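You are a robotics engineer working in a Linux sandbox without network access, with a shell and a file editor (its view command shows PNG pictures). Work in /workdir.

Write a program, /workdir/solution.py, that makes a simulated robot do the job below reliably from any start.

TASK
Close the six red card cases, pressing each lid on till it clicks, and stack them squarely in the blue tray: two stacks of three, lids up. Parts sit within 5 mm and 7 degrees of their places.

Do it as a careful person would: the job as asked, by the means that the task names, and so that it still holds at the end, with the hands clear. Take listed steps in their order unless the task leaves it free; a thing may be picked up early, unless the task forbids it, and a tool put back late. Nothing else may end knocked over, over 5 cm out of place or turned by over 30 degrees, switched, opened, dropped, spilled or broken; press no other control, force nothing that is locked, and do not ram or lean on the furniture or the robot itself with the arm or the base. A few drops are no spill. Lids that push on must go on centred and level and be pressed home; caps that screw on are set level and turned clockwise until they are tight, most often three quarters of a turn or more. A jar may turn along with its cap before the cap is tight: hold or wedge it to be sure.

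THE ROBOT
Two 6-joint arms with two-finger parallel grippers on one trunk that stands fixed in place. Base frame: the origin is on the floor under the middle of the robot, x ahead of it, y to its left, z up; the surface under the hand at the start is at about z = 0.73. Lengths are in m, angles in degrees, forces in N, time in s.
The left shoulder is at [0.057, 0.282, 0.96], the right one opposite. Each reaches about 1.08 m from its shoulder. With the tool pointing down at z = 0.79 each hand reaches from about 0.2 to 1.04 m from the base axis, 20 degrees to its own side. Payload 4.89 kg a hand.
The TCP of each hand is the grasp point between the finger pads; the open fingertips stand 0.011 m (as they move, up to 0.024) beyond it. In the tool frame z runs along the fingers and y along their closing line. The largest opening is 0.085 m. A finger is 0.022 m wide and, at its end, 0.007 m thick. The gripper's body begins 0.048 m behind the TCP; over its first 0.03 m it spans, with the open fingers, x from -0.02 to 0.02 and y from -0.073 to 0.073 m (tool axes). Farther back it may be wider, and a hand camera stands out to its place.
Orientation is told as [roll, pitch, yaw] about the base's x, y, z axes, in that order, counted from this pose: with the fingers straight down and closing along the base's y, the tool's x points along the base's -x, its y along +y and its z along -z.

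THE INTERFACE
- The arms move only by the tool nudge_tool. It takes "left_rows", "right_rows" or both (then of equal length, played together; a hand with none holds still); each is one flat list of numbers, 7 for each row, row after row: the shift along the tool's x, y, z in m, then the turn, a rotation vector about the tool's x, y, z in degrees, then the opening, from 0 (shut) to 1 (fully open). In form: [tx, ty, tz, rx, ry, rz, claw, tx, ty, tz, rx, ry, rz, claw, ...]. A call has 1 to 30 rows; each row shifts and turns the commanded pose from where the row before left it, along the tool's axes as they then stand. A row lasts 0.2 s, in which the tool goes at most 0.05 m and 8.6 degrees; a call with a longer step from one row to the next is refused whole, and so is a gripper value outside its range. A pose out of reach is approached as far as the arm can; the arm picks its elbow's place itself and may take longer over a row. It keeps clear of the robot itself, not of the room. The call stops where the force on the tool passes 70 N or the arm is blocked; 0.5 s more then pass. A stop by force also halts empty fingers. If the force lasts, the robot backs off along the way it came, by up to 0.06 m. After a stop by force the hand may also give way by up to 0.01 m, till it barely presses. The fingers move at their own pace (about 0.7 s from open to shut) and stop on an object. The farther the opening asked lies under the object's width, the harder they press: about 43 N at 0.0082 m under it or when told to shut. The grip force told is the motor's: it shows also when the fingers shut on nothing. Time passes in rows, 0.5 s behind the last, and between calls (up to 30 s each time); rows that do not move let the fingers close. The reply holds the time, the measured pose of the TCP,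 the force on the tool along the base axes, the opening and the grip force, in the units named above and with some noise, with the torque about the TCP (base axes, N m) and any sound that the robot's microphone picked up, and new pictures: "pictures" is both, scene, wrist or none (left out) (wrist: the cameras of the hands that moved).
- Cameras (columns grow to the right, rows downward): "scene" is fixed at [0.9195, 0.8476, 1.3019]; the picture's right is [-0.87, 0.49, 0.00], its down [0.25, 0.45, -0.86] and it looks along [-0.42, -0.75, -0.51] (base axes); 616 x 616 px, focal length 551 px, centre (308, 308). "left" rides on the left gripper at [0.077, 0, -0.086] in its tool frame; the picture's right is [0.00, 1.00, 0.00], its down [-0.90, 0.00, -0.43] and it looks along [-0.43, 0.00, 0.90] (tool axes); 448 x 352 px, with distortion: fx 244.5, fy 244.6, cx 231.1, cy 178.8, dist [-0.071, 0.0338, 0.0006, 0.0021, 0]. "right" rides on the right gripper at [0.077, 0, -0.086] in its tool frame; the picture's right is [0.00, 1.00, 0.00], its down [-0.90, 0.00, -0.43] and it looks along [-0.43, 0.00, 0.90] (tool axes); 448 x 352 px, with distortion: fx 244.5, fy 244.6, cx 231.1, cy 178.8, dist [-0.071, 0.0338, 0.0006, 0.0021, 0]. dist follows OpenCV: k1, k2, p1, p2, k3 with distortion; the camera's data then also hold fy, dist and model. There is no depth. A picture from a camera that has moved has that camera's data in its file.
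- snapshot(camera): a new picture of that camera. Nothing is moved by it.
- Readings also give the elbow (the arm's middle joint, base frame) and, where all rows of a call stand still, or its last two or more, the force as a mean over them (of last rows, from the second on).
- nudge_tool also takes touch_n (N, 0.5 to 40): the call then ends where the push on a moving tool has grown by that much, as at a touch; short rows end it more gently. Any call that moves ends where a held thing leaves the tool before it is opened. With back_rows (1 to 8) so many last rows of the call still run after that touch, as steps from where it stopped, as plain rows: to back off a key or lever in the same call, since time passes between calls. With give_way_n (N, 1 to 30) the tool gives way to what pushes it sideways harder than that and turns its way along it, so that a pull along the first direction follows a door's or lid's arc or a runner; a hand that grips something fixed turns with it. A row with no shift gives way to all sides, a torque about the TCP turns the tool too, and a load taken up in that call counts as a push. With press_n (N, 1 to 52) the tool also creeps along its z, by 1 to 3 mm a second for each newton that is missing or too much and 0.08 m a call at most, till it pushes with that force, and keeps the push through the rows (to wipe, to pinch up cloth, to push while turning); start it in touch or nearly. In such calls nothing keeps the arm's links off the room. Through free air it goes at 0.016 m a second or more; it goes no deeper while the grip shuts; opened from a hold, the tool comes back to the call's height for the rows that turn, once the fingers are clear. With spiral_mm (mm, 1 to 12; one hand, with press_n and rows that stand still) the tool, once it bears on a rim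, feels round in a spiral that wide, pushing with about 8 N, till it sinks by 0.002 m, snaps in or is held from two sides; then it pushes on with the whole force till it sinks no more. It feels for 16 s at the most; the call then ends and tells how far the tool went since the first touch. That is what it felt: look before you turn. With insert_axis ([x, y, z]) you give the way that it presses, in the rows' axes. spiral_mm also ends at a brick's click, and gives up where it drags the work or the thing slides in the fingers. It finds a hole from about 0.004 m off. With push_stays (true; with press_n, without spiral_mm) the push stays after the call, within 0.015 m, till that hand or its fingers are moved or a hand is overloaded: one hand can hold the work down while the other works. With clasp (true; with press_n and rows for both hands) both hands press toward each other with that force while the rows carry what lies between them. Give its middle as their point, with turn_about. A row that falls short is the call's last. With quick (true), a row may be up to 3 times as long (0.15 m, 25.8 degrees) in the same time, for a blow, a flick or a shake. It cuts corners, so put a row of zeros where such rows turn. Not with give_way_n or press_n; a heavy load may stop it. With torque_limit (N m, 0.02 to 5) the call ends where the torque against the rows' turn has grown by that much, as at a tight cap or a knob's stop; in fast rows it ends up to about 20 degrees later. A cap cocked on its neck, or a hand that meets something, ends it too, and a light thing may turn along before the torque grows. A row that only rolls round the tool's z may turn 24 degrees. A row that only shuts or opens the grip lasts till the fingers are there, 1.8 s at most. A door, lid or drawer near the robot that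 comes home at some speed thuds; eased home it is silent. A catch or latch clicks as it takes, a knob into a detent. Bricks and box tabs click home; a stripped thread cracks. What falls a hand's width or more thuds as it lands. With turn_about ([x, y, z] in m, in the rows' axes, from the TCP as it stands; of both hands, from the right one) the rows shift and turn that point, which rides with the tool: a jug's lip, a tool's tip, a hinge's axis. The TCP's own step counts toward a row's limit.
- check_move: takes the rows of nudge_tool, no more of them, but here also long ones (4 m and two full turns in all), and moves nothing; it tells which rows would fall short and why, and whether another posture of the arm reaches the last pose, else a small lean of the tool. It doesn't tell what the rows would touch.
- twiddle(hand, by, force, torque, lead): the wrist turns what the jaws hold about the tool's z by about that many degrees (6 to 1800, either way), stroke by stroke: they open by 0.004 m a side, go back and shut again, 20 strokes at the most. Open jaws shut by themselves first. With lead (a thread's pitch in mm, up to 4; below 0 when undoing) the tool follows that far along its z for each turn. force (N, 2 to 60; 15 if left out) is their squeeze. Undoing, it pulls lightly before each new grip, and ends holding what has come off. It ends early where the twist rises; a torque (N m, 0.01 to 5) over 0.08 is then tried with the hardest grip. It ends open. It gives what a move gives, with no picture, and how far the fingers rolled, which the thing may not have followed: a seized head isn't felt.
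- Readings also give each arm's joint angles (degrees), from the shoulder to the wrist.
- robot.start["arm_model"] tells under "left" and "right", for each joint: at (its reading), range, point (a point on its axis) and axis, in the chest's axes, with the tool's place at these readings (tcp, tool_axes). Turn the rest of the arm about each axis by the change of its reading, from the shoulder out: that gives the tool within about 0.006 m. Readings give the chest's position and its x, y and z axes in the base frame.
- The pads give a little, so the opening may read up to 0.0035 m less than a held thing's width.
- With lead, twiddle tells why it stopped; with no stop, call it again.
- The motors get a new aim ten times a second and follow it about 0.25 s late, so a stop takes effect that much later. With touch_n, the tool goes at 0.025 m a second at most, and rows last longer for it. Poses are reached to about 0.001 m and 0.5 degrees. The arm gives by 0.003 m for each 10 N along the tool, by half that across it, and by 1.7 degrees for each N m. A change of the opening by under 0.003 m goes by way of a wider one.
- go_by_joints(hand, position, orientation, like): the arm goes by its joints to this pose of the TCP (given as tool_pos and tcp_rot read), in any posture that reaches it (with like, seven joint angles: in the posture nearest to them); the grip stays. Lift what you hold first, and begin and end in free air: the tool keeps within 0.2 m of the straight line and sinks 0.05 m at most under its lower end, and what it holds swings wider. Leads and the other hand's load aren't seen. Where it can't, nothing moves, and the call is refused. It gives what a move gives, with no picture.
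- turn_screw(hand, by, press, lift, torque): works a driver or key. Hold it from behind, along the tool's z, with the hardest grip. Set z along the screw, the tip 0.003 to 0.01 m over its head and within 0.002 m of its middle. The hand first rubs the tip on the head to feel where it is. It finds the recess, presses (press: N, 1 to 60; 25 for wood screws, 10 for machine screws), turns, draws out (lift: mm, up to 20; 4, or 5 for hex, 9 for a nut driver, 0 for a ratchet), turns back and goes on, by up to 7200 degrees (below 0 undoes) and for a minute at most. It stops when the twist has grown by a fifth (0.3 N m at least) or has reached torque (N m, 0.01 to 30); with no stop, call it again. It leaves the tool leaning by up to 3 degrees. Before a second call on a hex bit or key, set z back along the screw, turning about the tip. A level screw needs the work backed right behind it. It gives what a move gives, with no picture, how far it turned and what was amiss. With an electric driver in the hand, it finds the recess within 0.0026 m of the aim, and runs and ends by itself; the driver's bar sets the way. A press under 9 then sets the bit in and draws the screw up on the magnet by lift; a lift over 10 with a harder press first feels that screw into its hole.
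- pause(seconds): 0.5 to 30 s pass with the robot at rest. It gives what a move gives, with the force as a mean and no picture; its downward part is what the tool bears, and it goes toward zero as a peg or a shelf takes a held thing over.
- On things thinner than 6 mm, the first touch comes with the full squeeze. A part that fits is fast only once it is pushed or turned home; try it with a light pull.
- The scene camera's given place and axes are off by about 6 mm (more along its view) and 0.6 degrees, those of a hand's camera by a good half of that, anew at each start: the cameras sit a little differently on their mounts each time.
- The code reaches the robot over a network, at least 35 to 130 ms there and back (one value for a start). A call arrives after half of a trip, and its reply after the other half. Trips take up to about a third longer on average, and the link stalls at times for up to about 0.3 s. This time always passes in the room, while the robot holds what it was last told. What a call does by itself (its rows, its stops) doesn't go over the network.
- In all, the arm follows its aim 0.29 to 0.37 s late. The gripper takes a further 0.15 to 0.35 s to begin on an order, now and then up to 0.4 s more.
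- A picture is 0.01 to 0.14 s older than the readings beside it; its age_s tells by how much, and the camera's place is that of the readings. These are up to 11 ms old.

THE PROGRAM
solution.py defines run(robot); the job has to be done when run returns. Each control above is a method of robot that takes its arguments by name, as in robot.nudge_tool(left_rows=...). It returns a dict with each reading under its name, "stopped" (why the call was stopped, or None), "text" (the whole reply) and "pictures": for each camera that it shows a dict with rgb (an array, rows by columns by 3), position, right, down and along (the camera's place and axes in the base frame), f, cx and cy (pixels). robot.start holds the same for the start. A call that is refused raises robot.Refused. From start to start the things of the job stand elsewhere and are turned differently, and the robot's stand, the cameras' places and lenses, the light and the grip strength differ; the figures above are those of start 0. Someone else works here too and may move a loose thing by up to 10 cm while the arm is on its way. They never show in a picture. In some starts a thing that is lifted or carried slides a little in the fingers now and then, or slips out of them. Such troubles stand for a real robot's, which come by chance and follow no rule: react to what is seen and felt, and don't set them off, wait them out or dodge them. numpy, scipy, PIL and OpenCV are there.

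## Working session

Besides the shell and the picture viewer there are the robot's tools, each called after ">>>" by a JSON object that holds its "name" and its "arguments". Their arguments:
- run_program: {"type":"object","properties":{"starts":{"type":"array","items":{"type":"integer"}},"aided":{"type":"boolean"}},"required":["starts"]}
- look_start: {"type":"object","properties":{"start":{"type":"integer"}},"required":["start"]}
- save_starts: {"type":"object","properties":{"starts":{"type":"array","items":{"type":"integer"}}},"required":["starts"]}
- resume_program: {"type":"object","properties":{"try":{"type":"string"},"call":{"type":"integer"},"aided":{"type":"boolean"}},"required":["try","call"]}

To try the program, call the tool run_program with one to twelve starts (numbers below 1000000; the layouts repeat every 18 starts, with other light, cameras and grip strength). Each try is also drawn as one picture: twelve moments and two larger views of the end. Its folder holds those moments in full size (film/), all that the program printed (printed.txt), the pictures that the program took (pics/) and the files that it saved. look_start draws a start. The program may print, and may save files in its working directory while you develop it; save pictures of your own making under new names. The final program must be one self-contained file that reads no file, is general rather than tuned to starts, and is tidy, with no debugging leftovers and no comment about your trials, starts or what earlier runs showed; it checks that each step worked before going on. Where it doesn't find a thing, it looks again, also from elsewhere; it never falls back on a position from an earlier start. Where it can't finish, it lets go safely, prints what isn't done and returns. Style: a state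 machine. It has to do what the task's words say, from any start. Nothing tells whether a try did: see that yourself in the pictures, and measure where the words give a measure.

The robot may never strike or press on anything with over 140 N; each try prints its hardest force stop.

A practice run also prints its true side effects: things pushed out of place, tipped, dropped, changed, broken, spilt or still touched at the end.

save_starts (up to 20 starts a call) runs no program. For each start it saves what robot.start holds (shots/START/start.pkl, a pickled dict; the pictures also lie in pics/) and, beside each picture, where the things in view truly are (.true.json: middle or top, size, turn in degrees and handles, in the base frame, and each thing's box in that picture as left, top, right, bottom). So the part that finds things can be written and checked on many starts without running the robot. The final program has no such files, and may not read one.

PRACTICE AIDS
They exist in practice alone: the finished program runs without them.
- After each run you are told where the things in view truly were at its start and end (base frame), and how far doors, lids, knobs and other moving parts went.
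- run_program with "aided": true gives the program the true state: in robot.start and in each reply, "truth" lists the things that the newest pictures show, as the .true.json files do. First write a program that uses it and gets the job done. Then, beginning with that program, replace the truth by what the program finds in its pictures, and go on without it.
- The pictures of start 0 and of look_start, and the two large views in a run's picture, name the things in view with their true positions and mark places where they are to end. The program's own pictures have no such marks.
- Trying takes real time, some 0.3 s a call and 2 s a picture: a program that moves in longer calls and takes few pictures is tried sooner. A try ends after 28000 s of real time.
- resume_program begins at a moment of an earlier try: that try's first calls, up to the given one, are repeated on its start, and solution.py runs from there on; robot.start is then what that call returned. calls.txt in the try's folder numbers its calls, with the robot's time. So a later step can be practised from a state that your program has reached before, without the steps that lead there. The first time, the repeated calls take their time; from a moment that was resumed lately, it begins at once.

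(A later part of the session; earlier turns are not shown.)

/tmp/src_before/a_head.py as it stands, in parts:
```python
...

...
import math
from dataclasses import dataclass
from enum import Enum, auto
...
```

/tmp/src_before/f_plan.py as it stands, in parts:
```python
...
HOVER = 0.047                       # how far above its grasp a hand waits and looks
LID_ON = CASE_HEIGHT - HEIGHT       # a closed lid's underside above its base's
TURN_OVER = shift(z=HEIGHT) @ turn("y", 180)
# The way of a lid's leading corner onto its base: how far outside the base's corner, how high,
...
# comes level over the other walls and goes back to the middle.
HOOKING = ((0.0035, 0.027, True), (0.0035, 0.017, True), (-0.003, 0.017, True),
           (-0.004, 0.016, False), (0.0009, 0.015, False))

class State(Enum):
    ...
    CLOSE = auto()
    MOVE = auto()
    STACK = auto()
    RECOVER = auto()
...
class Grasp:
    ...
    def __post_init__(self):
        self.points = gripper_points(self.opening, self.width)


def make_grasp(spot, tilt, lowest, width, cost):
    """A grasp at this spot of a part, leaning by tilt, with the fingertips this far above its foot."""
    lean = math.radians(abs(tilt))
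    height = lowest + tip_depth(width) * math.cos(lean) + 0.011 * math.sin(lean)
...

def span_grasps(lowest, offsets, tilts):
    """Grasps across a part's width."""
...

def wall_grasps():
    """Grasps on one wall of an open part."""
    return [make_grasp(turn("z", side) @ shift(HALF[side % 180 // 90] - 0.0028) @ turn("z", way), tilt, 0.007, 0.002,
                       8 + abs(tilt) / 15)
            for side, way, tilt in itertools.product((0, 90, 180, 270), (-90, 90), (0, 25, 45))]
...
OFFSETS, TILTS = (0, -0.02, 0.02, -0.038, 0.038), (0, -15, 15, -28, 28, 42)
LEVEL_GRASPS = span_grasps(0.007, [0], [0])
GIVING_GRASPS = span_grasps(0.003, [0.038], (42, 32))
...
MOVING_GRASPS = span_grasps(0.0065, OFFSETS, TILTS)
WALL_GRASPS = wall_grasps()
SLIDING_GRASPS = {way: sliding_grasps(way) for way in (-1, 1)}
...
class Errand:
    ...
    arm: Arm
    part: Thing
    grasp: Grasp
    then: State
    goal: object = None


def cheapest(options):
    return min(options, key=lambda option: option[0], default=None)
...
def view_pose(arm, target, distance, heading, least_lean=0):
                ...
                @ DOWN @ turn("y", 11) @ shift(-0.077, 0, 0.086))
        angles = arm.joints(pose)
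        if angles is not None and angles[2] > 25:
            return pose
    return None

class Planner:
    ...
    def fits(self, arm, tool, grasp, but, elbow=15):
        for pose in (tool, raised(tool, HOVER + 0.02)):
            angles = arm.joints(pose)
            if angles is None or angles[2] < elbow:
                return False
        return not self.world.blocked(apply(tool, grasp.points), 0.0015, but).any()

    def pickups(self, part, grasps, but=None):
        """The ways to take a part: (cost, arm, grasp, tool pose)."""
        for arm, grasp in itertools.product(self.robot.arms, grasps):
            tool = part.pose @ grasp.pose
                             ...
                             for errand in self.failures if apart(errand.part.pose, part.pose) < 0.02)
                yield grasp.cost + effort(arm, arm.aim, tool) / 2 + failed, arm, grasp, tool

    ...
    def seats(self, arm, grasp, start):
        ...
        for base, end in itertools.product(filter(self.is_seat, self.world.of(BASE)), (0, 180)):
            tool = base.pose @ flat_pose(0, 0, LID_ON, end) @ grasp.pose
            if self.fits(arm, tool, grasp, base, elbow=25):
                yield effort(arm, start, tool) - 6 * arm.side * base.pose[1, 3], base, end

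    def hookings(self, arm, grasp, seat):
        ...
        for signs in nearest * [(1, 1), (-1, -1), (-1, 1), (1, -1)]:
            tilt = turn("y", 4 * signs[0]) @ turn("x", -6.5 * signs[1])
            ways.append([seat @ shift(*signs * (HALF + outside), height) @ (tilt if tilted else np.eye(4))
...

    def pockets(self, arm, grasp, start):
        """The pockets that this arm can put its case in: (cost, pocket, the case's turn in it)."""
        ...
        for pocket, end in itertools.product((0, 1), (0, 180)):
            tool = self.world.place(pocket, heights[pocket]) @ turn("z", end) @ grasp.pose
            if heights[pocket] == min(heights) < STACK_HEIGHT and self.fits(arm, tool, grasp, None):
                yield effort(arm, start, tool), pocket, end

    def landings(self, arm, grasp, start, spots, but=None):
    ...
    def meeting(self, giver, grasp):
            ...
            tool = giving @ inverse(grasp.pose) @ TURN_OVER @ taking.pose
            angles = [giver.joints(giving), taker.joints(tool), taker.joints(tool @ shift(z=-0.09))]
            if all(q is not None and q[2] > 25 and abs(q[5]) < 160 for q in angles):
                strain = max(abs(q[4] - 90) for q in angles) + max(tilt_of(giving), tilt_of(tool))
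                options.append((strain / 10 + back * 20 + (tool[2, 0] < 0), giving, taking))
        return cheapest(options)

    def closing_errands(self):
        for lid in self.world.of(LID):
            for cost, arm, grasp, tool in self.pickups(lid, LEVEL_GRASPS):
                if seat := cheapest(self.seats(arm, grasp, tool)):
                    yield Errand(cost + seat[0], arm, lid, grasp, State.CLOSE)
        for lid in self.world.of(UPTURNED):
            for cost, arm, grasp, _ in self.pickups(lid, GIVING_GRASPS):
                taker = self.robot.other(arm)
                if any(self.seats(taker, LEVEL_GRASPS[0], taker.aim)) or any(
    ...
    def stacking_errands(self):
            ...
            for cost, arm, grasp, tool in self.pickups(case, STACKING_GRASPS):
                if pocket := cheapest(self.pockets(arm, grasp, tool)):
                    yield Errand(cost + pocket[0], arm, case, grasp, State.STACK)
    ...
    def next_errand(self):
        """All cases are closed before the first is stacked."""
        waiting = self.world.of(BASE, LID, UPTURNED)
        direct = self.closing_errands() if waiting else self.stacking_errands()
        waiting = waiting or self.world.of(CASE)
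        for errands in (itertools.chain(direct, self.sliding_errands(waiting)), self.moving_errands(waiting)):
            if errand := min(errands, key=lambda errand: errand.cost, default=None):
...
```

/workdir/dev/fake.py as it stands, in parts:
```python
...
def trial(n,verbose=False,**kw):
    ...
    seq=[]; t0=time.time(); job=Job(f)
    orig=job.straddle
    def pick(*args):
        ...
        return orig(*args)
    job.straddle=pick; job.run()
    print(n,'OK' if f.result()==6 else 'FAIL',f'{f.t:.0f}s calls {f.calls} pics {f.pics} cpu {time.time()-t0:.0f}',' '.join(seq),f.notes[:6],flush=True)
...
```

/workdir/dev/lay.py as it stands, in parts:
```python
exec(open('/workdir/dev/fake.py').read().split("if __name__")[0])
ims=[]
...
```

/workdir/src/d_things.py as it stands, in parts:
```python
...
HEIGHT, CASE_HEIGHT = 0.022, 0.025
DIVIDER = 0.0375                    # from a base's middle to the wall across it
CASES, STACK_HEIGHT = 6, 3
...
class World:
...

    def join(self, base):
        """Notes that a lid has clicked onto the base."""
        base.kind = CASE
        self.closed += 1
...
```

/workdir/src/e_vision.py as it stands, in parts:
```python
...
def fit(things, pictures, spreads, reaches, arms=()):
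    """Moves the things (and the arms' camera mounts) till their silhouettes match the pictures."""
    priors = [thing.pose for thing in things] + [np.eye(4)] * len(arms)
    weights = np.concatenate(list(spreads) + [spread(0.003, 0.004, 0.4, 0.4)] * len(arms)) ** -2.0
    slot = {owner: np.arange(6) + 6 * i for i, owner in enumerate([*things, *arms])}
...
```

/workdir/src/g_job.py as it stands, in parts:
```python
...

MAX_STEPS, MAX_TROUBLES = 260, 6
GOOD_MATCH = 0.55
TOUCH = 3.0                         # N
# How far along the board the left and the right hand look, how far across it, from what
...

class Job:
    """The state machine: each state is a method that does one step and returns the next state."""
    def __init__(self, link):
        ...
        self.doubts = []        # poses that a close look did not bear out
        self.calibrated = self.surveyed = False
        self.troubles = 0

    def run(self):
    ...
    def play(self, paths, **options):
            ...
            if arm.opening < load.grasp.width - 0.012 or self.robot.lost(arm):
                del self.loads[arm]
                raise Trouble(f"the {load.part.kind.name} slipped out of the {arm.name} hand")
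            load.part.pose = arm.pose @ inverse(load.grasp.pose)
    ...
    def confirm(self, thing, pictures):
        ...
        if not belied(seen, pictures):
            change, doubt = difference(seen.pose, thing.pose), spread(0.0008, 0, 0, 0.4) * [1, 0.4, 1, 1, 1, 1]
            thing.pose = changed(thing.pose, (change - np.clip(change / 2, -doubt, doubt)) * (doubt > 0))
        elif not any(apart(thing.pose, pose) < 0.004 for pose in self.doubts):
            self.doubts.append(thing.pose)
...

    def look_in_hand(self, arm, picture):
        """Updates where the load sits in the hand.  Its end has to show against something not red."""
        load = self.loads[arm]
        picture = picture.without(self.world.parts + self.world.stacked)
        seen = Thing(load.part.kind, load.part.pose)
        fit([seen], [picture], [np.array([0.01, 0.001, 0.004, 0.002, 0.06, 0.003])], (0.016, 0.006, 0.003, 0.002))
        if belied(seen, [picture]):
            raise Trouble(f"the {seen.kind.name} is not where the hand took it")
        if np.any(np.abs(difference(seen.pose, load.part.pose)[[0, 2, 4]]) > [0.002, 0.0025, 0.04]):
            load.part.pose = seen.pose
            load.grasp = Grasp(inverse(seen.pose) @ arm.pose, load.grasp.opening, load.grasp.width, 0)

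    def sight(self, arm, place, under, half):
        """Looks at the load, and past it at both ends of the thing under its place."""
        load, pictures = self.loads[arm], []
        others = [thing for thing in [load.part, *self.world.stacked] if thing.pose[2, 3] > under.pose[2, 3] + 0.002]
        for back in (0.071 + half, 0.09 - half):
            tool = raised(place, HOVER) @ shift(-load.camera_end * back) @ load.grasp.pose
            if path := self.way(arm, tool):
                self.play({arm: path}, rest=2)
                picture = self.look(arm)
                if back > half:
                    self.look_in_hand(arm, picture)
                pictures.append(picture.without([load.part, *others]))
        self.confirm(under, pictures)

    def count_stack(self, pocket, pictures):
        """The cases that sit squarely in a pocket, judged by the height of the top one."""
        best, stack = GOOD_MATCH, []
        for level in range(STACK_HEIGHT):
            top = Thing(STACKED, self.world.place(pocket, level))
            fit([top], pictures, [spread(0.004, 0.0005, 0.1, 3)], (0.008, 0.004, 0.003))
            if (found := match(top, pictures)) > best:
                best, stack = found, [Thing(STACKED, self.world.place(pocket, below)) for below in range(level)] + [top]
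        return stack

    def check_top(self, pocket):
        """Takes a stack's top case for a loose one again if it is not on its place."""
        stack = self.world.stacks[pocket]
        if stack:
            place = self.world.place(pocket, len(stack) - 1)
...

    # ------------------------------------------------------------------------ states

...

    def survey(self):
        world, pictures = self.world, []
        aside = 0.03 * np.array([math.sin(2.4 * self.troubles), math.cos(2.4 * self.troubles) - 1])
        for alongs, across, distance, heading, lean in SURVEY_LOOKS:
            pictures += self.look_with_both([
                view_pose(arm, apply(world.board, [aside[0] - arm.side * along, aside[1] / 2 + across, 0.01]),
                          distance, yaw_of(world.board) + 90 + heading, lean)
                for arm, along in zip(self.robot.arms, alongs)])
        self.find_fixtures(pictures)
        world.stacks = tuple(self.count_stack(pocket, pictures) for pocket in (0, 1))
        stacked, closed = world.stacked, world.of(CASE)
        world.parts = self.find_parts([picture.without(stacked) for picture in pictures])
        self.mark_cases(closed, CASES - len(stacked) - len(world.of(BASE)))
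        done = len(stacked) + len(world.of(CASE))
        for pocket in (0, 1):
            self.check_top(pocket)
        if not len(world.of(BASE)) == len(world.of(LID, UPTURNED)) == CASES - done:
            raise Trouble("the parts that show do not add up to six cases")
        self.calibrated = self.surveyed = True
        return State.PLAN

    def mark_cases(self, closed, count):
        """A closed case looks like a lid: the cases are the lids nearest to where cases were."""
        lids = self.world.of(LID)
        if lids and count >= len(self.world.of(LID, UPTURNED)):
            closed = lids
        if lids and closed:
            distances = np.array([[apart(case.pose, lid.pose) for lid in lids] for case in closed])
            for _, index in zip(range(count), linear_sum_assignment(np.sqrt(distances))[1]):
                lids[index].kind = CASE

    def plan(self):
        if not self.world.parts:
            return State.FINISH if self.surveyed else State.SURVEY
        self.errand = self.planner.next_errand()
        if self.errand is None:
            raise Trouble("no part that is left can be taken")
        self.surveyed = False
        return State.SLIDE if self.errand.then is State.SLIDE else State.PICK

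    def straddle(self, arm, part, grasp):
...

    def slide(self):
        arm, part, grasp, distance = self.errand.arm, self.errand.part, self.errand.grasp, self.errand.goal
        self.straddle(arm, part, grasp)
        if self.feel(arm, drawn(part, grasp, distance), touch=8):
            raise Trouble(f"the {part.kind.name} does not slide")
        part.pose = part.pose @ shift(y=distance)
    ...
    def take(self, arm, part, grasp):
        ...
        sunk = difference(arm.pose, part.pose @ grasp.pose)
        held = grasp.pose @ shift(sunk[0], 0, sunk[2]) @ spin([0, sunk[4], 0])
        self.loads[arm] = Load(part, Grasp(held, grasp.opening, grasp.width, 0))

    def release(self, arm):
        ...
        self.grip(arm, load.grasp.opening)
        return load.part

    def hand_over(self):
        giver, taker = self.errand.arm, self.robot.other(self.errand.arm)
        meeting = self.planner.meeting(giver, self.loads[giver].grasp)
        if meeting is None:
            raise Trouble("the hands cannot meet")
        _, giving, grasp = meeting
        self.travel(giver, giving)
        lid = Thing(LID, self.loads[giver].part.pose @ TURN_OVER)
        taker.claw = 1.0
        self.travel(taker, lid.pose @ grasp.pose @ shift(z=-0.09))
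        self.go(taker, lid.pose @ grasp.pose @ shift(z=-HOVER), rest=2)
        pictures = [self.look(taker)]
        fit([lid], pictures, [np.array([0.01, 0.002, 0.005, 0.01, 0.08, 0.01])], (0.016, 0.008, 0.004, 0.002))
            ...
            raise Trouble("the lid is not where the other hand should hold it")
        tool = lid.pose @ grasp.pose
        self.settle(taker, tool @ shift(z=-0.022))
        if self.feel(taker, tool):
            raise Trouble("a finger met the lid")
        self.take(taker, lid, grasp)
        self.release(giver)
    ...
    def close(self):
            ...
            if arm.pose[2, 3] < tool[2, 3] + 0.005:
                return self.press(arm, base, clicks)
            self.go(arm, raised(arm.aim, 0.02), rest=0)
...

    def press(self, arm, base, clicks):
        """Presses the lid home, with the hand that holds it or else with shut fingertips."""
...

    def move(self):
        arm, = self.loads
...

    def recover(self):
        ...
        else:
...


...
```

```bash
cd /workdir && cat > /tmp/e2.py <<'E'
exec(open('/workdir/dev/ed.py').read())
edit('src/d_things.py',
('''    def join(self, base):
        """Notes that a lid has clicked onto the base."""
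''','''    def base_under(self, lid):
        """The base that a lid has sunk onto without a click, if any."""
        return next((base for base in self.of(BASE) if lid.sits_at(raised(base.pose, LID_ON + 0.002))), None)

    def join(self, lid, base):
        self.parts.remove(lid)
'''),
('''DIVIDER = ''','''LID_ON = CASE_HEIGHT - HEIGHT       # a closed lid's underside above its base's
DIVIDER = '''))
edit('src/f_plan.py',
('''LID_ON = CASE_HEIGHT - HEIGHT       # a closed lid's underside above its base's
''','''STANDING_BACK = 0.071               # from this far behind a thing's end, a held part lets that end be seen
'''),
('''(0.0035, 0.017, True), (-0.003, 0.017, True),
           (-0.004, 0.016, False), (0.0009, 0.015, False))''','''(0.0035, 0.013, True), (-0.003, 0.013, True),
           (-0.004, 0.015, False), (0.0009, 0.014, False))'''),
('turn("y", 4 * signs[0]) @ turn("x", -6.5 * signs[1])','turn("y", 5.5 * signs[0]) @ turn("x", -8.6 * signs[1])'),
('''    MOVE = auto()
''','''    PRESS = auto()
    MOVE = auto()
'''),
('''        self.points = gripper_points(self.opening, self.width)
''','''        self.points = gripper_points(self.opening, self.width)

    def behind(self, pose, distance):
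        """The held part's pose moved along its length, away from the end that the camera is over."""
        return pose @ shift(-math.copysign(distance, self.pose[0, 0]) if distance > 0 else 0)
'''.replace('-math.copysign(distance, self.pose[0, 0]) if distance > 0 else 0','-distance * np.sign(self.pose[0, 0])')),
(between('src/f_plan.py','def span_grasps','def wall_grasps'),
'''def span_grasps(heights, offsets, tilts):
    """Grasps across a part's width; the deep, upright and central ones hold best."""
    return [make_grasp(turn("z", end) @ shift(offset), tilt, lowest, 2 * HALF[1],
                       lowest / 0.003 + abs(tilt) / 15 + (tilt < -20) + abs(offset) / 0.02)
            for lowest, end, offset, tilt in itertools.product(heights, (0, 180), offsets, tilts)]


'''),
('''                       8 + abs(tilt) / 15)''','''                       10 + abs(tilt) / 15)'''),
(between('src/f_plan.py','LEVEL_GRASPS = ','WALL_GRASPS = '),
'''LEVEL_GRASPS = span_grasps((0.004, 0.007), [0], [0])
GIVING_GRASPS = span_grasps([0.003], [0.038], (42, 32))
STACKING_GRASPS = span_grasps((0.005, 0.0118), OFFSETS[:3], TILTS[:5])
MOVING_GRASPS = span_grasps((0.0055, 0.0125), OFFSETS, TILTS)
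PRESSING_GRASPS = [make_grasp(turn("z", end), tilt, HEIGHT, 0, abs(tilt) / 5)
                   for end, tilt in itertools.product((0, 90, 180, 270), TILTS)]
'''),
('''        angles = arm.joints(pose)
        if angles is not None and angles[2] > 25:
            return pose
''','''        if arm.reaches(pose, 4, 25):
            return pose
'''),
('''        for pose in (tool, raised(tool, HOVER + 0.02)):
            angles = arm.joints(pose)
            if angles is None or angles[2] < elbow:
                return False
        return not self.world.blocked(apply(tool, grasp.points), 0.0015, but).any()
''','''        return (all(arm.reaches(pose, 5, elbow) for pose in (tool, raised(tool, HOVER + 0.02)))
                and not self.world.blocked(apply(tool, grasp.points), 0.0015, but).any())

    def exposure(self, grasp, place):
        """What it costs that a load is held near the board's edge while its place is looked at."""
        return 60 * max(0.0, 0.05 + self.world.overhang(grasp.behind(place, STANDING_BACK + HALF[0])[:3, 3]))
'''),
('''        """The ways to take a part: (cost, arm, grasp, tool pose)."""
''','''        """The ways to take a part: (cost, arm, grasp, tool pose).  One that lies on others goes first."""
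        if self.world.covered(part, but):
            return
        urgency = 0 if part.lies_flat else 25
'''),
('/ 2 + failed, arm, grasp, tool','/ 2 + failed - urgency, arm, grasp, tool'),
('''            tool = base.pose @ flat_pose(0, 0, LID_ON, end) @ grasp.pose
            if self.fits(arm, tool, grasp, base, elbow=25):
                yield effort(arm, start, tool) - 6 * arm.side * base.pose[1, 3], base, end
''','''            place = base.pose @ flat_pose(0, 0, LID_ON, end)
            if self.fits(arm, place @ grasp.pose, grasp, base, elbow=25) and not self.world.covered(base):
                yield (effort(arm, start, place @ grasp.pose) + self.exposure(grasp, place)
                       - 6 * arm.side * base.pose[1, 3]), base, end
'''),
('def pockets(self, arm, grasp, start):','def pockets(self, arm, grasp, start, but=None):'),
('''            tool = self.world.place(pocket, heights[pocket]) @ turn("z", end) @ grasp.pose
            if heights[pocket] == min(heights) < STACK_HEIGHT and self.fits(arm, tool, grasp, None):
                yield effort(arm, start, tool), pocket, end
''','''            place = self.world.place(pocket, heights[pocket]) @ turn("z", end)
            if (heights[pocket] == min(heights) < STACK_HEIGHT and self.fits(arm, place @ grasp.pose, grasp, but)
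                    and not self.world.covered(Thing(CASE, raised(place, -CASE_HEIGHT)), but)):
                yield effort(arm, start, place @ grasp.pose) + self.exposure(grasp, place), pocket, end
'''),
('''            angles = [giver.joints(giving), taker.joints(tool), taker.joints(tool @ shift(z=-0.09))]
            if all(q is not None and q[2] > 25 and abs(q[5]) < 160 for q in angles):
                strain = max(abs(q[4] - 90) for q in angles) + max(tilt_of(giving), tilt_of(tool))
                options.append((strain / 10 + back * 20 + (tool[2, 0] < 0), giving, taking))
''','''            stops = ((giver, giving), (taker, tool), (taker, tool @ shift(z=-0.09)))
            if all(arm.reaches(pose, 13, 25) for arm, pose in stops):
                strain = max(abs(arm.joints(pose)[4] - 90) for arm, pose in stops) + max(tilt_of(giving), tilt_of(tool))
                options.append((strain / 10 + back * 20 + (tool[2, 0] < 0) + taking.cost, giving, taking))
'''),
('''        for lid in self.world.of(LID):
            for cost, arm, grasp, tool in self.pickups(lid, LEVEL_GRASPS):
                if seat := cheapest(self.seats(arm, grasp, tool)):
''','''        for lid in self.world.of(LID):
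            base = self.world.base_under(lid)
            for cost, arm, grasp, tool in self.pickups(lid, PRESSING_GRASPS if base else LEVEL_GRASPS):
                if base:
                    yield Errand(cost, arm, lid, grasp, State.PRESS, base)
                elif seat := cheapest(self.seats(arm, grasp, tool)):
'''),
('cheapest(self.pockets(arm, grasp, tool)):','cheapest(self.pockets(arm, grasp, tool, case)):'),
(between('src/f_plan.py','        waiting = self.world.of(BASE, LID, UPTURNED)','        for errands in (iter'),
'''        if self.world.of(BASE) and self.world.of(LID, UPTURNED):
            waiting, direct = self.world.of(BASE, LID, UPTURNED), self.closing_errands()
        elif waiting := self.world.of(CASE):
            direct = self.stacking_errands()
        else:
            return None
'''))

J='src/g_job.py'
edit(J,
('''MAX_STEPS, MAX_TROUBLES = 260, 6
GOOD_MATCH = 0.55
''','''MAX_STEPS, MAX_TROUBLES = 400, 14
MAX_SURVEYS = 3                     # in a row, while something is missing
'''),
(between(J,'    part: Thing\n    grasp: Grasp\n\n    @property','class Job:'),
'''    part: Thing
    grasp: Grasp
    taken: Grasp            # as it was when the fingers shut
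    origin: np.ndarray      # where the part was then


'''),
('''        self.calibrated = self.surveyed = False
        self.troubles = 0
''','''        self.calibrated = False
        self.troubles = 0
        self.misses = 0         # surveys in a row whose parts did not add up
        self.idle = 0           # plans in a row that found nothing to do
'''),
('''                del self.loads[arm]
''','''                self.world.fallen.append(self.loads.pop(arm).part)
'''),
('''            change, doubt = difference(seen.pose, thing.pose), spread(0.0008, 0, 0, 0.4) * [1, 0.4, 1, 1, 1, 1]
            thing.pose = changed(thing.pose, (change - np.clip(change / 2, -doubt, doubt)) * (doubt > 0))
''','''            thing.pose = corrected(thing.pose, seen.pose, np.array([0.0008, 0.0003, 0, 0, 0, 0.007]))
'''),
(between(J,'    def look_in_hand','    # ------------------------------------------------------------------------ states'),
'''    def look_in_hand(self, arm, picture):
        """Updates where the load sits in the hand."""
        load = self.loads[arm]
        seen = find_in_hand(load.part, picture, self.world.parts + self.world.stacked)
        if seen is not None:
            load.part.pose = corrected(load.part.pose, seen.pose, np.array([0.0007, 0, 0.0009, 0, 0.015, 0]))
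            load.grasp = replace(load.grasp, pose=inverse(load.part.pose) @ arm.pose)
        slide = difference(load.grasp.pose, load.taken.pose)
        if seen is None or np.any(np.abs(slide[[0, 2, 4]]) > [0.008, 0.0055, 0.1]):
            raise Trouble(f"the {load.part.kind.name} is no longer held as it was taken")

    def sight(self, arm, place, under, half):
        """Looks at the load, and past it at both ends of the thing under its place."""
        load, pictures = self.loads[arm], []
        higher = [case for case in self.world.stacked if case.pose[2, 3] > under.pose[2, 3] + 0.002]
        for distance in (STANDING_BACK + half, 0.09 - half):
            pose = load.grasp.behind(raised(place, HOVER), distance)
            if self.world.overhang(pose[:3, 3]) < 0.02 and (path := self.way(arm, pose @ load.grasp.pose)):
                self.play({arm: path}, rest=2)
                picture = self.look(arm)
                self.look_in_hand(arm, picture)
                pictures.append(picture.without([load.part, *higher]))
        self.confirm(under, pictures)

    def look_around(self):
        """Pictures of the whole board, from other places each time that something was amiss."""
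        board, pictures = self.world.board, []
        angle = 2.4 * (self.troubles + self.idle // 2)
        along, across = 0.02 * min(1.5 + self.misses, 5) * np.array([math.sin(angle), (math.cos(angle) - 1) / 2])
        for alongs, aside, distance, heading, lean in SURVEY_LOOKS:
            pictures += self.look_with_both([
                view_pose(arm, apply(board, [along - arm.side * out, across + aside, 0.01]),
                          distance, yaw_of(board) + 90 + heading, lean)
                for arm, out in zip(self.robot.arms, alongs)])
        return pictures

    def find_fixtures(self, pictures):
        """Fits the tray and the rail, and looks for them afresh if they were moved."""
        world = self.world
        before = world.tray.pose
        pictures = [picture.without(world.stacked) for picture in pictures]
        for thing in (world.tray, world.rail):
            fit([thing], pictures, [on_the_level(0.01, 3)], (0.012, 0.006))
            if match(thing, pictures, 0.004) < 0.6 and (found := find_one(pictures, thing.kind, world.board[:2, 3])):
                thing.pose = found.pose @ turn("z", 180 * (found.pose[:3, 0] @ thing.pose[:3, 0] < 0))
        if not self.calibrated:
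            fit([world.tray, world.rail], pictures, [on_the_level(0.01, 3)] * 2, (0.006, 0.003), self.robot.arms)
        world.follow(world.tray, before)

    def check_stacks(self, pictures):
        """Takes the cases of a stack for loose ones, from the top down to the first that shows."""
        for stack, other in itertools.permutations(self.world.stacks):
            views = [picture.without(other) for picture in pictures]
            while stack:
                top = Thing(STACKED, stack[-1].pose)
                fit([top], views, [on_the_level(0.004, 3)], (0.008, 0.004, 0.003))
                if match(top, views) > GOOD_MATCH:
                    stack[-1] = top
                    break
                self.world.parts.append(Thing(CASE, stack.pop().pose))

    def find_clear_parts(self, pictures):
        """The parts that lie by themselves, the plainest first.  At first this also calibrates the cameras."""
        fixtures = [self.world.tray, self.world.rail]
        parts = find_rectangles(pictures, LID, self.world.board[:2, 3], 2 * CASES, 0.45)
        arms = () if self.calibrated else self.robot.arms
        for reaches in ((0.012, 0.006, 0.003), (0.004, 0.003)):
            things = fixtures * (not self.calibrated) + parts
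            spreads = [on_the_level(0.01, 6) if self.world.overhang(thing.pose[:3, 3]) < -0.012 or thing in fixtures
                       else spread(0.01, 0.006, 4, 6) for thing in things]
            fit(things, pictures, spreads, reaches, arms)
            for part in parts:
                part.kind = classify(part, pictures)
        for thing in fixtures:
            thing.pose = flat_pose(*thing.pose[:2, 3], BOARD_Z, yaw_of(thing.pose))
        for part in parts:
            lay(part, pictures, self.world)
            part.kind = classify(part, pictures)
        matches, clear = {part: match(part, pictures) for part in parts}, []
        for part in sorted(parts, key=matches.get, reverse=True):
            if matches[part] > GOOD_MATCH and not any(part.overlaps(other) for other in clear):
                clear.append(part)
        return clear

    def find_parts(self, pictures):
        """The loose parts: those that lie clear, those that are covered where they were, and what covers them."""
        world = self.world
        expected = 2 * CASES - world.closed - len(world.stacked)
        clear, hidden = self.find_clear_parts(pictures)[:expected], []
        if len(clear) < expected:
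            for old in sorted(world.parts, key=lambda part: part.pose[2, 3]):
                if is_red(old, pictures) and not any(
                        apart(old.pose, part.pose) < 0.03 and (old.kind is BASE) == (part.kind is BASE) for part in clear):
                    hidden.append(old)
            clear = [part for part in clear if not any(part.overlaps(old) for old in hidden)]
            del hidden[expected - len(clear) - 1:]
        while len(clear + hidden) < expected and (part := find_topmost(pictures, world, clear, hidden)):
            clear.append(part)
        return clear + hidden

    def mark_cases(self, parts):
        """A closed case looks like a lid: each of them is taken for the one that was nearest before."""
        known, seen = ([part for part in group if part.kind in (LID, CASE)]
                       for group in (self.world.parts + self.world.fallen, parts))
        if self.world.closed == CASES:
            for part in seen:
                part.kind = CASE
        elif known and seen:
            distances = [[np.linalg.norm(old.pose[:3, 3] - new.pose[:3, 3]) for new in seen] for old in known]
            for old, new in zip(*linear_sum_assignment(np.sqrt(distances))):
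                seen[new].kind = known[old].kind

'''),
(between(J,'    def survey(self):','    def slide(self):'),
'''    def survey(self):
        world, pictures = self.world, self.look_around()
        self.find_fixtures(pictures)
        self.check_stacks(pictures)
        parts = self.find_parts([picture.without(world.stacked) for picture in pictures])
        self.mark_cases(parts)
        bases, lids, upturned, cases = (sum(part.kind is kind for part in parts) for kind in (BASE, LID, UPTURNED, CASE))
        complete = bases == lids + upturned == CASES - world.closed and cases + len(world.stacked) == world.closed
        self.misses = 0 if complete else self.misses + 1
        believed = complete or self.misses >= MAX_SURVEYS
        if believed:
            world.parts, world.fallen, self.calibrated = parts, [], True
        world.sort_stacks()
        if not believed:
            raise Trouble("the parts that show do not add up to six cases")
        return State.PLAN

    def plan(self):
        self.errand = self.planner.next_errand()
        if self.errand is None:
            self.idle += 1
            return State.FINISH if self.done or self.idle > MAX_SURVEYS else State.SURVEY
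        self.idle = 0
        return self.errand.then if self.errand.then in (State.SLIDE, State.PRESS) else State.PICK

    @property
    def done(self):
        """Whether a survey after the last errand has shown both stacks complete."""
        return self.idle > 1 and len(self.world.stacked) == CASES

    def hover(self, arm, part, grasp):
        """Brings the hand over a part, checks that it is still there and sets the fingers for it."""
        self.park(self.robot.other(arm))
        arm.claw = 1.0
        self.travel(arm, raised(part.pose @ grasp.pose, HOVER), rest=2)
        self.confirm(part, [self.look(arm)])
        if grasp.opening < MAX_OPENING:
            self.grip(arm, grasp.opening)

    def straddle(self, arm, part, grasp):
        """Brings the open fingers down beside a part."""
        for aside in (0, 0.0018, -0.0018):
            tool = grasp.pose @ shift(y=aside)
            self.settle(arm, part.pose @ raised(tool, 0.028))
            if not self.feel(arm, part.pose @ tool) or (inverse(part.pose) @ arm.pose)[2, 3] < tool[2, 3] + 0.002:
                return
        raise Trouble("a finger comes down on something")

'''),
('''self.errand.goal
        self.straddle(arm, part, grasp)
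''','''self.errand.goal
        self.hover(arm, part, grasp)
        self.straddle(arm, part, grasp)
'''),
('''self.errand.grasp
        self.straddle(arm, part, grasp)
''','''self.errand.grasp
        self.hover(arm, part, grasp)
        self.straddle(arm, part, grasp)
'''),
('''        held = grasp.pose @ shift(sunk[0], 0, sunk[2]) @ spin([0, sunk[4], 0])
        self.loads[arm] = Load(part, Grasp(held, grasp.opening, grasp.width, 0))
''','''        grasp = replace(grasp, pose=grasp.pose @ shift(sunk[0], 0, sunk[2]) @ spin([0, sunk[4], 0]))
        self.loads[arm] = Load(part, grasp, grasp, part.pose)
'''),
('''        return load.part

''','''        return load.part

    def let_go(self, arm, pose):
        """Leaves the load, which has come to rest at this pose, and lifts the hand off it."""
        part = self.loads[arm].part
        part.pose = pose
        self.world.parts.append(part)
        self.release(arm)
        self.go(arm, raised(arm.aim, HOVER), rest=0)
        return part

'''),
('pictures = [self.look(taker)]','pictures = [self.look(taker).without(self.world.parts)]'),
('''        tool = lid.pose @ grasp.pose
        self.settle(taker, tool @ shift(z=-0.022))
        if self.feel(taker, tool):
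            raise Trouble("a finger met the lid")
''','''        self.straddle(taker, lid, grasp)
'''),
('return self.press(arm, base, clicks)','return self.push_home(arm, base, clicks)'),
(between(J,'    def press(self, arm, base, clicks):','    def move(self):'),
'''    def push_home(self, arm, base, clicks):
        """Pushes the lid down till it clicks.  One that does not is left to the fingertips."""
        start = arm.aim
        for depth in (0.0055, 0.0075):
            if self.robot.clicks == clicks:
                self.play({arm: arm.route(raised(start, -depth), step=0.0015)}, rest=3)
        self.go(arm, arm.pose, rest=0)
        lid = self.let_go(arm, raised(base.pose, LID_ON + 0.002))
        if self.robot.clicks > clicks:
            self.world.join(lid, base)
        return State.PLAN

    def press(self):
        """Presses on a lid that has sunk onto its base, till it clicks or is felt to be home."""
        arm, lid, grasp, base = self.errand.arm, self.errand.part, self.errand.grasp, self.errand.goal
        self.hover(arm, lid, grasp)
        self.grip(arm, 0.0)
        home = flat_pose(*lid.pose[:2, 3], base.pose[2, 3] + LID_ON, yaw_of(lid.pose))
        clicks, gaps = self.robot.clicks, []
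        for along in (0, -0.035, 0.035):
            if self.robot.clicks == clicks:
                tool = home @ shift(along) @ grasp.pose
                self.go(arm, raised(tool, 0.022))
                if not self.feel(arm, raised(tool, -0.014), touch=25):
                    raise Trouble("there is no lid on the base")
                gaps.append(arm.pose[2, 3] - tool[2, 3])
                self.go(arm, raised(tool, 0.03), rest=0)
        if self.robot.clicks > clicks or max(gaps) < 0.002:
            base.pose = raised(home, -LID_ON)
            self.world.join(lid, base)
        else:
            lid.pose = raised(home, 0.008)
        return State.PLAN

    def lower(self, arm, tool, slack, touch=TOUCH):
        """Lowers the load till it touches.  Returns whether that is at most slack above this pose."""
        if path := self.way(arm, raised(tool, 0.036 + slack)):
            self.play({arm: path})
            self.settle(arm, raised(tool, 0.01 + slack))
            if self.feel(arm, raised(tool, -0.007), touch) and arm.pose[2, 3] < tool[2, 3] + slack:
                return True
            self.go(arm, raised(tool, 0.036 + slack), rest=0)
        return False

    def put_on_board(self, arm, goal=None):
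        """Sets the load down at the goal, on a free spot nearby or where it came from.

        The push is enough to level a part that has swung between the pads."""
        load = self.loads[arm]
        spots = sorted(self.world.free_spots(), key=lambda spot: apart(spot, arm.aim)) + [load.origin]
        for _ in range(5):
            if goal is None:
                landing = cheapest(itertools.islice(self.planner.landings(arm, load.taken, arm.aim, spots), 30))
                if landing is None:
                    break
                goal = landing[1]
            if self.lower(arm, goal @ load.taken.pose, 0.016, touch=8):
                self.let_go(arm, goal)
                return
            spots, goal = [spot for spot in spots if apart(spot, goal) > 0.08], None
        self.feel(arm, raised(arm.aim, TABLE_Z - load.part.pose[2, 3]))
        self.world.fallen.append(self.release(arm))
        raise Trouble("there was no free spot to set the part down")

'''),
(between(J,'        stack = self.world.stacks[pocket]\n        under, half','    def recover(self):'),
'''        world, stack = self.world, self.world.stacks[pocket]
        under, half = (stack[-1], HALF[0]) if stack else (world.tray, TRAY.half[1])
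        for _ in range(3):
            before = under.pose
            self.sight(arm, world.place(pocket, len(stack)) @ turn("z", end), under, half)
            world.follow(under, before)
            place = world.place(pocket, len(stack)) @ turn("z", end)
            if self.lower(arm, place @ load.grasp.pose, 0.004):
                self.let_go(arm, place)
                world.sort_stacks()
                self.check_top(arm, stack[-1])
                return State.PLAN
        raise Trouble("the case does not come to rest at its place")

    def check_top(self, arm, case):
        """Measures, in one picture, how the case that was just stacked sits in the tray."""
        world = self.world
        view = view_pose(arm, apply(case.pose, [0, 0, CASE_HEIGHT]), 0.22, yaw_of(arm.aim) + 180)
        if view is not None:
            self.travel(arm, view, rest=2)
        picture, before = self.look(arm), world.tray.pose
        self.confirm(world.tray, [picture.without(world.stacked)])
        world.follow(world.tray, before)
        self.confirm(case, [picture])
        world.sort_stacks()

'''),
('elif self.surveyed and not self.world.parts:','elif self.done:'),
('''            stacked = len(self.world.stacked)
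            print(f"Not done: {CASES - stacked} cases are not stacked, "
                  f"and {len(self.world.of(BASE))} of them are not closed.")
''','''            print(f"Not done: {CASES - len(self.world.stacked)} cases are not stacked, "
                  f"and {CASES - self.world.closed} of them are not closed.")
'''))
edit('src/a_head.py',('from dataclasses import dataclass','from dataclasses import dataclass, replace'))
edit('src/e_vision.py',('''    priors = [thing.pose for thing in things] + [np.eye(4)] * len(arms)
''','''    if not things:
        return
    priors = [thing.pose for thing in things] + [np.eye(4)] * len(arms)
'''))
edit('dev/fake.py',('orig=job.straddle','orig=job.hover'),('job.straddle=pick','job.hover=pick'))
E
python3 /tmp/e2.py && export OMP_NUM_THREADS=1 && (python3 dev/fake.py 0 1 2 3 4 7 9 10 12 > /tmp/f1.txt 2>&1 & python3 dev/fake.py 13 14 15 16 17 5 6 8 11 > /tmp/f2.txt 2>&1; wait); cut -c1-330 /tmp/f1.txt /tmp/f2.txt | grep -v '^Done'
```

```text
Still running in the background as job /tmp/bash_jobs.1000/c659b41b8972 (pid 4583).
```

```bash
cut -c1-260 /tmp/f1.txt /tmp/f2.txt | grep -v '^Done' | uniq -c
```

```text
      1 0 OK 561s calls 269 pics 84 cpu 66 Drb Drl Dlb Dlu Hl32 Hr32 Cl Cr Mlb Cl Mrb Cr Sr Sr Sr Sr Sl Sr []
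      1 1 OK 535s calls 257 pics 83 cpu 78 Dlb Dlb Dlu Drl Hr32 Hl32 Cl Cl Cr Mrb Cr Sr Sr Sr Sr Sl Sl15 []
      1 CLOSE: the lid is no longer held as it was taken
      1 2 OK 610s calls 285 pics 101 cpu 88 Dlb Dlu Drb Drl Drb Hr32 Hl32 Cl Cl Cr Cr Mrb Cl Sr Sr15 Sl Sr Sr Sl ['OFF -0.0012 0.031']
      1 3 OK 530s calls 254 pics 84 cpu 77 Dlb Dlu Drb Drl Dlb Cl Hl32 Hr32 Cl Cr Cr Sr Sr Sl Sr Sl Sl15 []
      1 4 OK 545s calls 260 pics 83 cpu 96 Dlb Dlu Drb Drl Hr32 Hl32 Cl Cr Cr Mrb Cl Sl Sl Sr Sl Sr Sr []
      1 7 OK 565s calls 271 pics 86 cpu 107 Dlb Dlu Drb Drl Drb Hr32 Hl32 Cr Cr Mrb Cr Mlb Cl Sl Sl Sl Sr Sr Sr []
      1 9 OK 532s calls 254 pics 81 cpu 81 Dlb Dlu Drb Hr32 Hl32 Cl Cl Cr Mrb Cr Sr Sl Sl Sr Sr Sl []
      1 10 OK 518s calls 249 pics 82 cpu 57 Dlb Dlu Drb Drl Hr32 Hl32 Cl Cl Cr Cr Sr Sl Sl Sr Sr Sl []
      1 12 OK 535s calls 256 pics 81 cpu 67 Drb Drl Dlu Hl32 Hr42 Cr Cl Cl Mrb Cr Sr Sl Sl Sr Sl Sr []
      1 13 OK 531s calls 251 pics 82 cpu 53 Dlb Dlu Drb Drl Hr32 Hl32 Cl Cr Cr Cl Sl Sr Sl Sr Sr Sl []
      1 14 OK 549s calls 261 pics 83 cpu 65 Dlb Dlu Drb Drl Hr32 Hl32 Cl Cr Cr Mlb Cl Sl Sr Sl Sr Sr Sl []
      1 15 OK 622s calls 294 pics 87 cpu 102 Dlb Dlu Dlb Drb Cl Hl32 Hr32 Cr Mrb Cl Mlb Mlb Mrc Drl4 Cr Sr15 Sl Sl Sr28 Sr15 Sr28 []
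      1 FINISH: out of reach
      1 16 OK 582s calls 270 pics 82 cpu 80 Drb Dlu Hr32 Drb Cr Cl Cr Mlu Hl32 Mlbw Cl Sl15 Sr15 Sl15 Sr15 Sr15 Sl15 []
      1 17 OK 560s calls 268 pics 84 cpu 94 Dlb Dlu Drb Drl Hr32 Hl32 Cr Cl Mrb Cr Mlb Cl Sl Sl Sl Sl Sr Sr15 []
      1 HAND_OVER: out of reach
      5 RECOVER: out of reach
      1 FINISH: out of reach
      1 Not done: 6 cases are not stacked, and 5 of them are not closed.
      1 5 FAIL 156s calls 74 pics 29 cpu 48 Drb Drl Dlu Dlb Cl Hl32 []
      1 Not done: 6 cases are not stacked, and 1 of them are not closed.
      1 6 FAIL 932s calls 460 pics 73 cpu 209 Dlb Dlu Hr32 Drb4 Cl Cr Mrb Cl Dlb4 Dlb Mlu Hl32 Mrc Mrc Mlc Mlc Mrc Mlc Mlc Mlc Mlc Mrc Mrc Mlc Mlc Mlb Mlc Mlc Mlc Mlc Mrc Mrc Mlc Mrc Mrc Mrc Mrc Mrc Mlc Mlc []
      1 CLOSE: the lid is no longer held as it was taken
      5 MOVE: there was no free spot to set the part down
      1 Not done: 6 cases are not stacked, and 2 of them are not closed.
      1 8 FAIL 853s calls 351 pics 107 cpu 183 Dlb Drb Hr32 Cr Cl Mlb Cl Cr Mlb15 Mlu45w Mlb25w Mlu45w Mlu45w Mlu45w Mlu45w ['COLLISION left [1.01  0.2   0.766]', 'COLLISION left [1.01  0.2   0.766]', 'COLLISION left [1.01  0.2   0.766]', 'COLLISION left [1.01  0.2   
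      6 MOVE: there was no free spot to set the part down
      1 Not done: 6 cases are not stacked, and 1 of them are not closed.
      1 11 FAIL 931s calls 384 pics 107 cpu 126 Drb Hr32 Cr Cr Mll15 Mlb Cl Mlb28 Cl Mlu45w Mlu45w Mlu45w Mlu45w Mlu45w Mlu45w ['COLLISION left [1.01  0.129 0.766]', 'COLLISION left [1.01  0.129 0.766]', 'COLLISION left [1.01  0.129 0.766]', 'COLLISION left [1.01  0.1
```

```bash
cd /workdir && export OMP_NUM_THREADS=1 && cat dev/lay.py | head -30; python3 dev/lay.py 5 6 8 11 15 16
```

```text
exec(open('/workdir/dev/fake.py').read().split("if __name__")[0])
ims=[]
for n in map(int,sys.argv[1:]):
    f=Fake(n); im=np.full((400,560,3),255,np.uint8)
    px=lambda P:np.int32(np.column_stack([280-P[:,1]*450,400-(P[:,0]-.3)*450]))
    for th,c in [(Thing(BOARD,f.w.board),(200,200,200)),(f.w.rail,(170,140,90)),(f.w.tray,(90,130,200))]+[(p,{BASE:(120,0,0),LID:(255,60,60),UPTURNED:(255,160,0)}[p.kind]) for p in f.w.parts]:
        cv2.fillConvexPoly(im,cv2.convexHull(px(th.corners())),c)
    for s in(-1,1): cv2.circle(im,tuple(px(np.array([[.06,.42*s]]))[0].tolist()),int(.925*450),(0,150,0),1)
    cv2.putText(im,str(n),(5,20),0,.7,(0,0,0)); ims.append(im)
save(ims,3)
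```

View /workdir/w.png

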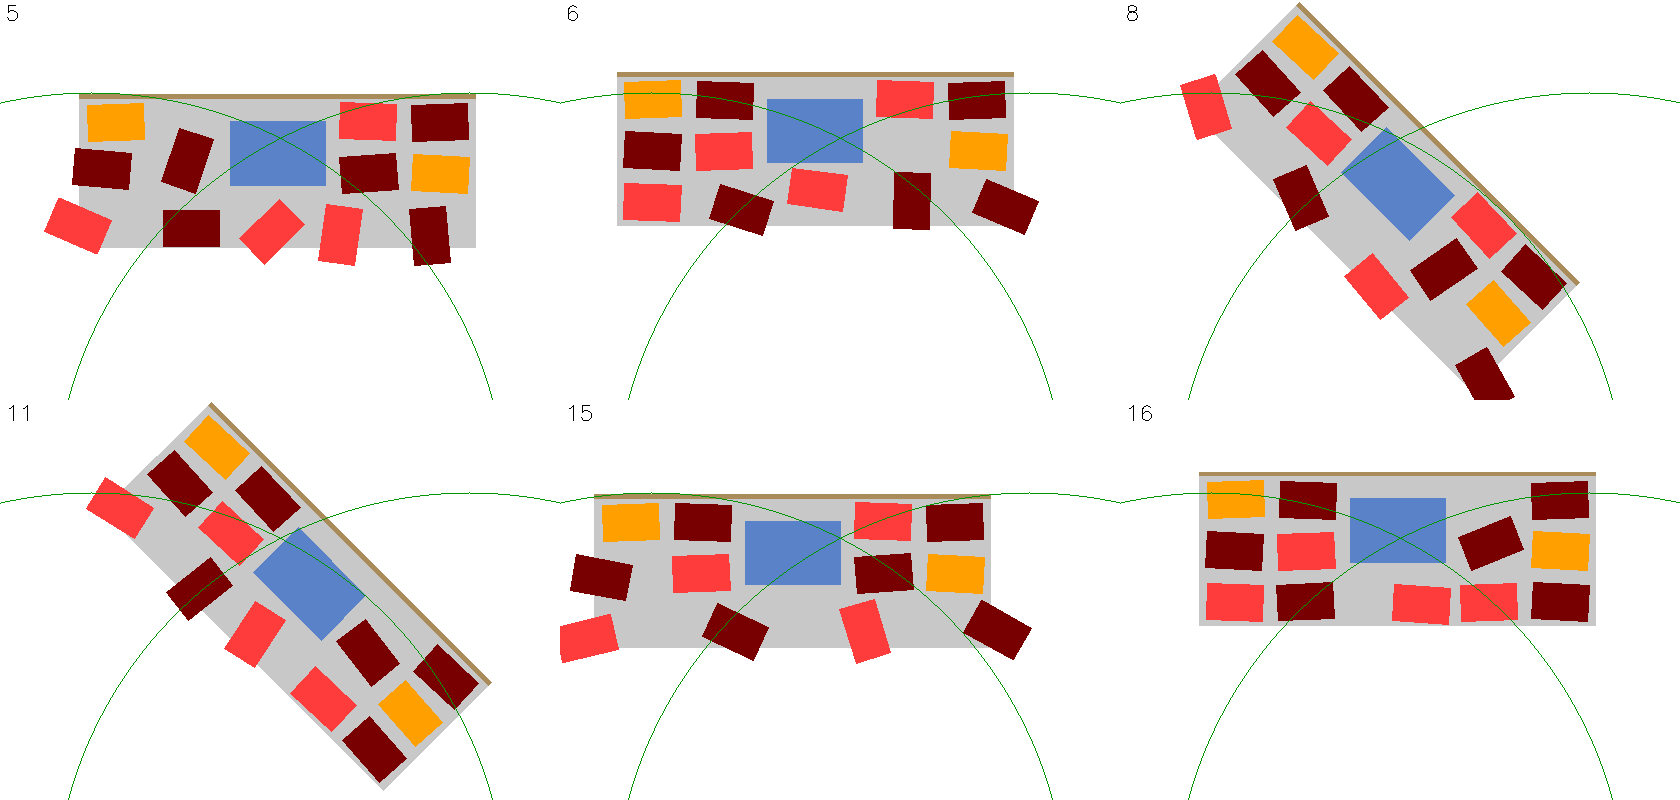

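```bash
cd /workdir && export OMP_NUM_THREADS=1 && cat > dev/dbg.py <<'E'
# stop the stand-in at the first trouble whose text matches; keep the state
exec(open('/workdir/dev/fake.py').read().split("if __name__")[0])
import traceback
class Stop(BaseException): pass
n,pat=int(sys.argv[1]),sys.argv[2]
def init(s,m):
    Exception.__init__(s,m)
    if pat in m:
        fr=sys._getframe(1); print(m,[f.name for f in traceback.extract_stack()[4:-1]])
        job=fr.f_locals['self']
        for a in job.robot.arms: print(a.name,a.aim[:3,3],a.joints(a.aim),a.joints(a.aim,-20))
        while fr:
            if fr.f_code.co_name in('travel','go','feel','park'):
                L=fr.f_locals; g=L.get('goal',L.get('rest',(L.get('stops') or [None])[-1])); print('goal',g[:3,3],L['arm'].name,L['arm'].joints(g),L['arm'].low,L['arm'].high)
            fr=fr.f_back
        job.link=job.robot.link=None
        pickle.dump(dict(aims=[a.aim for a in job.robot.arms],parts=[(p.kind.name,p.pose) for p in job.world.parts],fix=[job.world.tray.pose,job.world.rail.pose]),open(f'/tmp/dbg{n}.pkl','wb'))
        raise Stop
Trouble.__init__=init
try: trial(n)
except Stop: pass
E
(python3 dev/dbg.py 5 reach > /tmp/f1.txt 2>&1 & python3 dev/dbg.py 15 reach > /tmp/f2.txt 2>&1; wait); cat /tmp/f1.txt /tmp/f2.txt
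```

```text
out of reach ['go', 'play']
left [0.768 0.025 0.9  ] [   4.017   69.195   30.05    40.695   29.739 -152.029] [   4.017   69.195   30.05    40.695   29.739 -152.029]
right [0.754 0.    0.869] [  8.338  57.688  91.566 212.89   41.421 159.58 ] [  8.338  57.688  91.566 212.89   41.421 159.58 ]
goal [0.807 0.092 0.921] left None [-168.5  -93.5    8.   -64.5    9.  -173.5] [168.5 110.5 162.5 271.5 171.  173.5]
Traceback (most recent call last):
  File "all", line 1192, in run
  File "all", line 1522, in hand_over
  File "all", line 1216, in go
  File "all", line 1204, in play
  File "/workdir/dev/dbg.py", line 18, in init
    raise Stop
Stop

During handling of the above exception, another exception occurred:

Traceback (most recent call last):
  File "/workdir/dev/dbg.py", line 20, in <module>
    try: trial(n)
         ~~~~~^^^
  File "<string>", line 184, in trial
  File "all", line 1193, in run
AttributeError: 'NoneType' object has no attribute 'Refused'
Done: six closed cases stand in the tray, in two stacks of three.
15 OK 622s calls 294 pics 87 cpu 108 Dlb Dlu Dlb Drb Cl Hl32 Hr32 Cr Mrb Cl Mlb Mlb Mrc Drl4 Cr Sr15 Sl Sl Sr28 Sr15 Sr28 []
```

```bash
cd /workdir && export OMP_NUM_THREADS=1 && sed -i '/job.link=job.robot.link=None/d' dev/dbg.py && (python3 dev/dbg.py 16 reach > /tmp/f1.txt 2>&1 & python3 dev/dbg.py 11 "free spot" > /tmp/f2.txt 2>&1; wait); cat /tmp/f1.txt /tmp/f2.txt
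```

```text
out of reach ['empty_hands', 'go', 'play']
left [0.849 0.107 0.943] [ 15.423  61.225  25.251  81.705  99.923 -64.158] [ 15.423  61.225  25.251  81.705  99.923 -64.158]
right [ 0.849 -0.453  0.943] [-15.283  45.629  54.449  95.332  80.065  64.3  ] [-15.283  45.629  54.449  95.332  80.065  64.3  ]
goal [0.851 0.097 0.992] left None [-168.5  -93.5    8.   -64.5    9.  -173.5] [168.5 110.5 162.5 271.5 171.  173.5]
there was no free spot to set the part down ['put_on_board']
left [1.01  0.129 0.766] [  2.465  75.477  43.311 155.163  61.43  147.007] [  2.465  75.477  43.311 155.163  61.43  147.007]
right [ 0.45 -0.42  1.  ] [-20.087 -14.095 123.476 109.381  90.    -20.087] [-20.087 -14.095 123.476 109.381  90.    -20.087]
```

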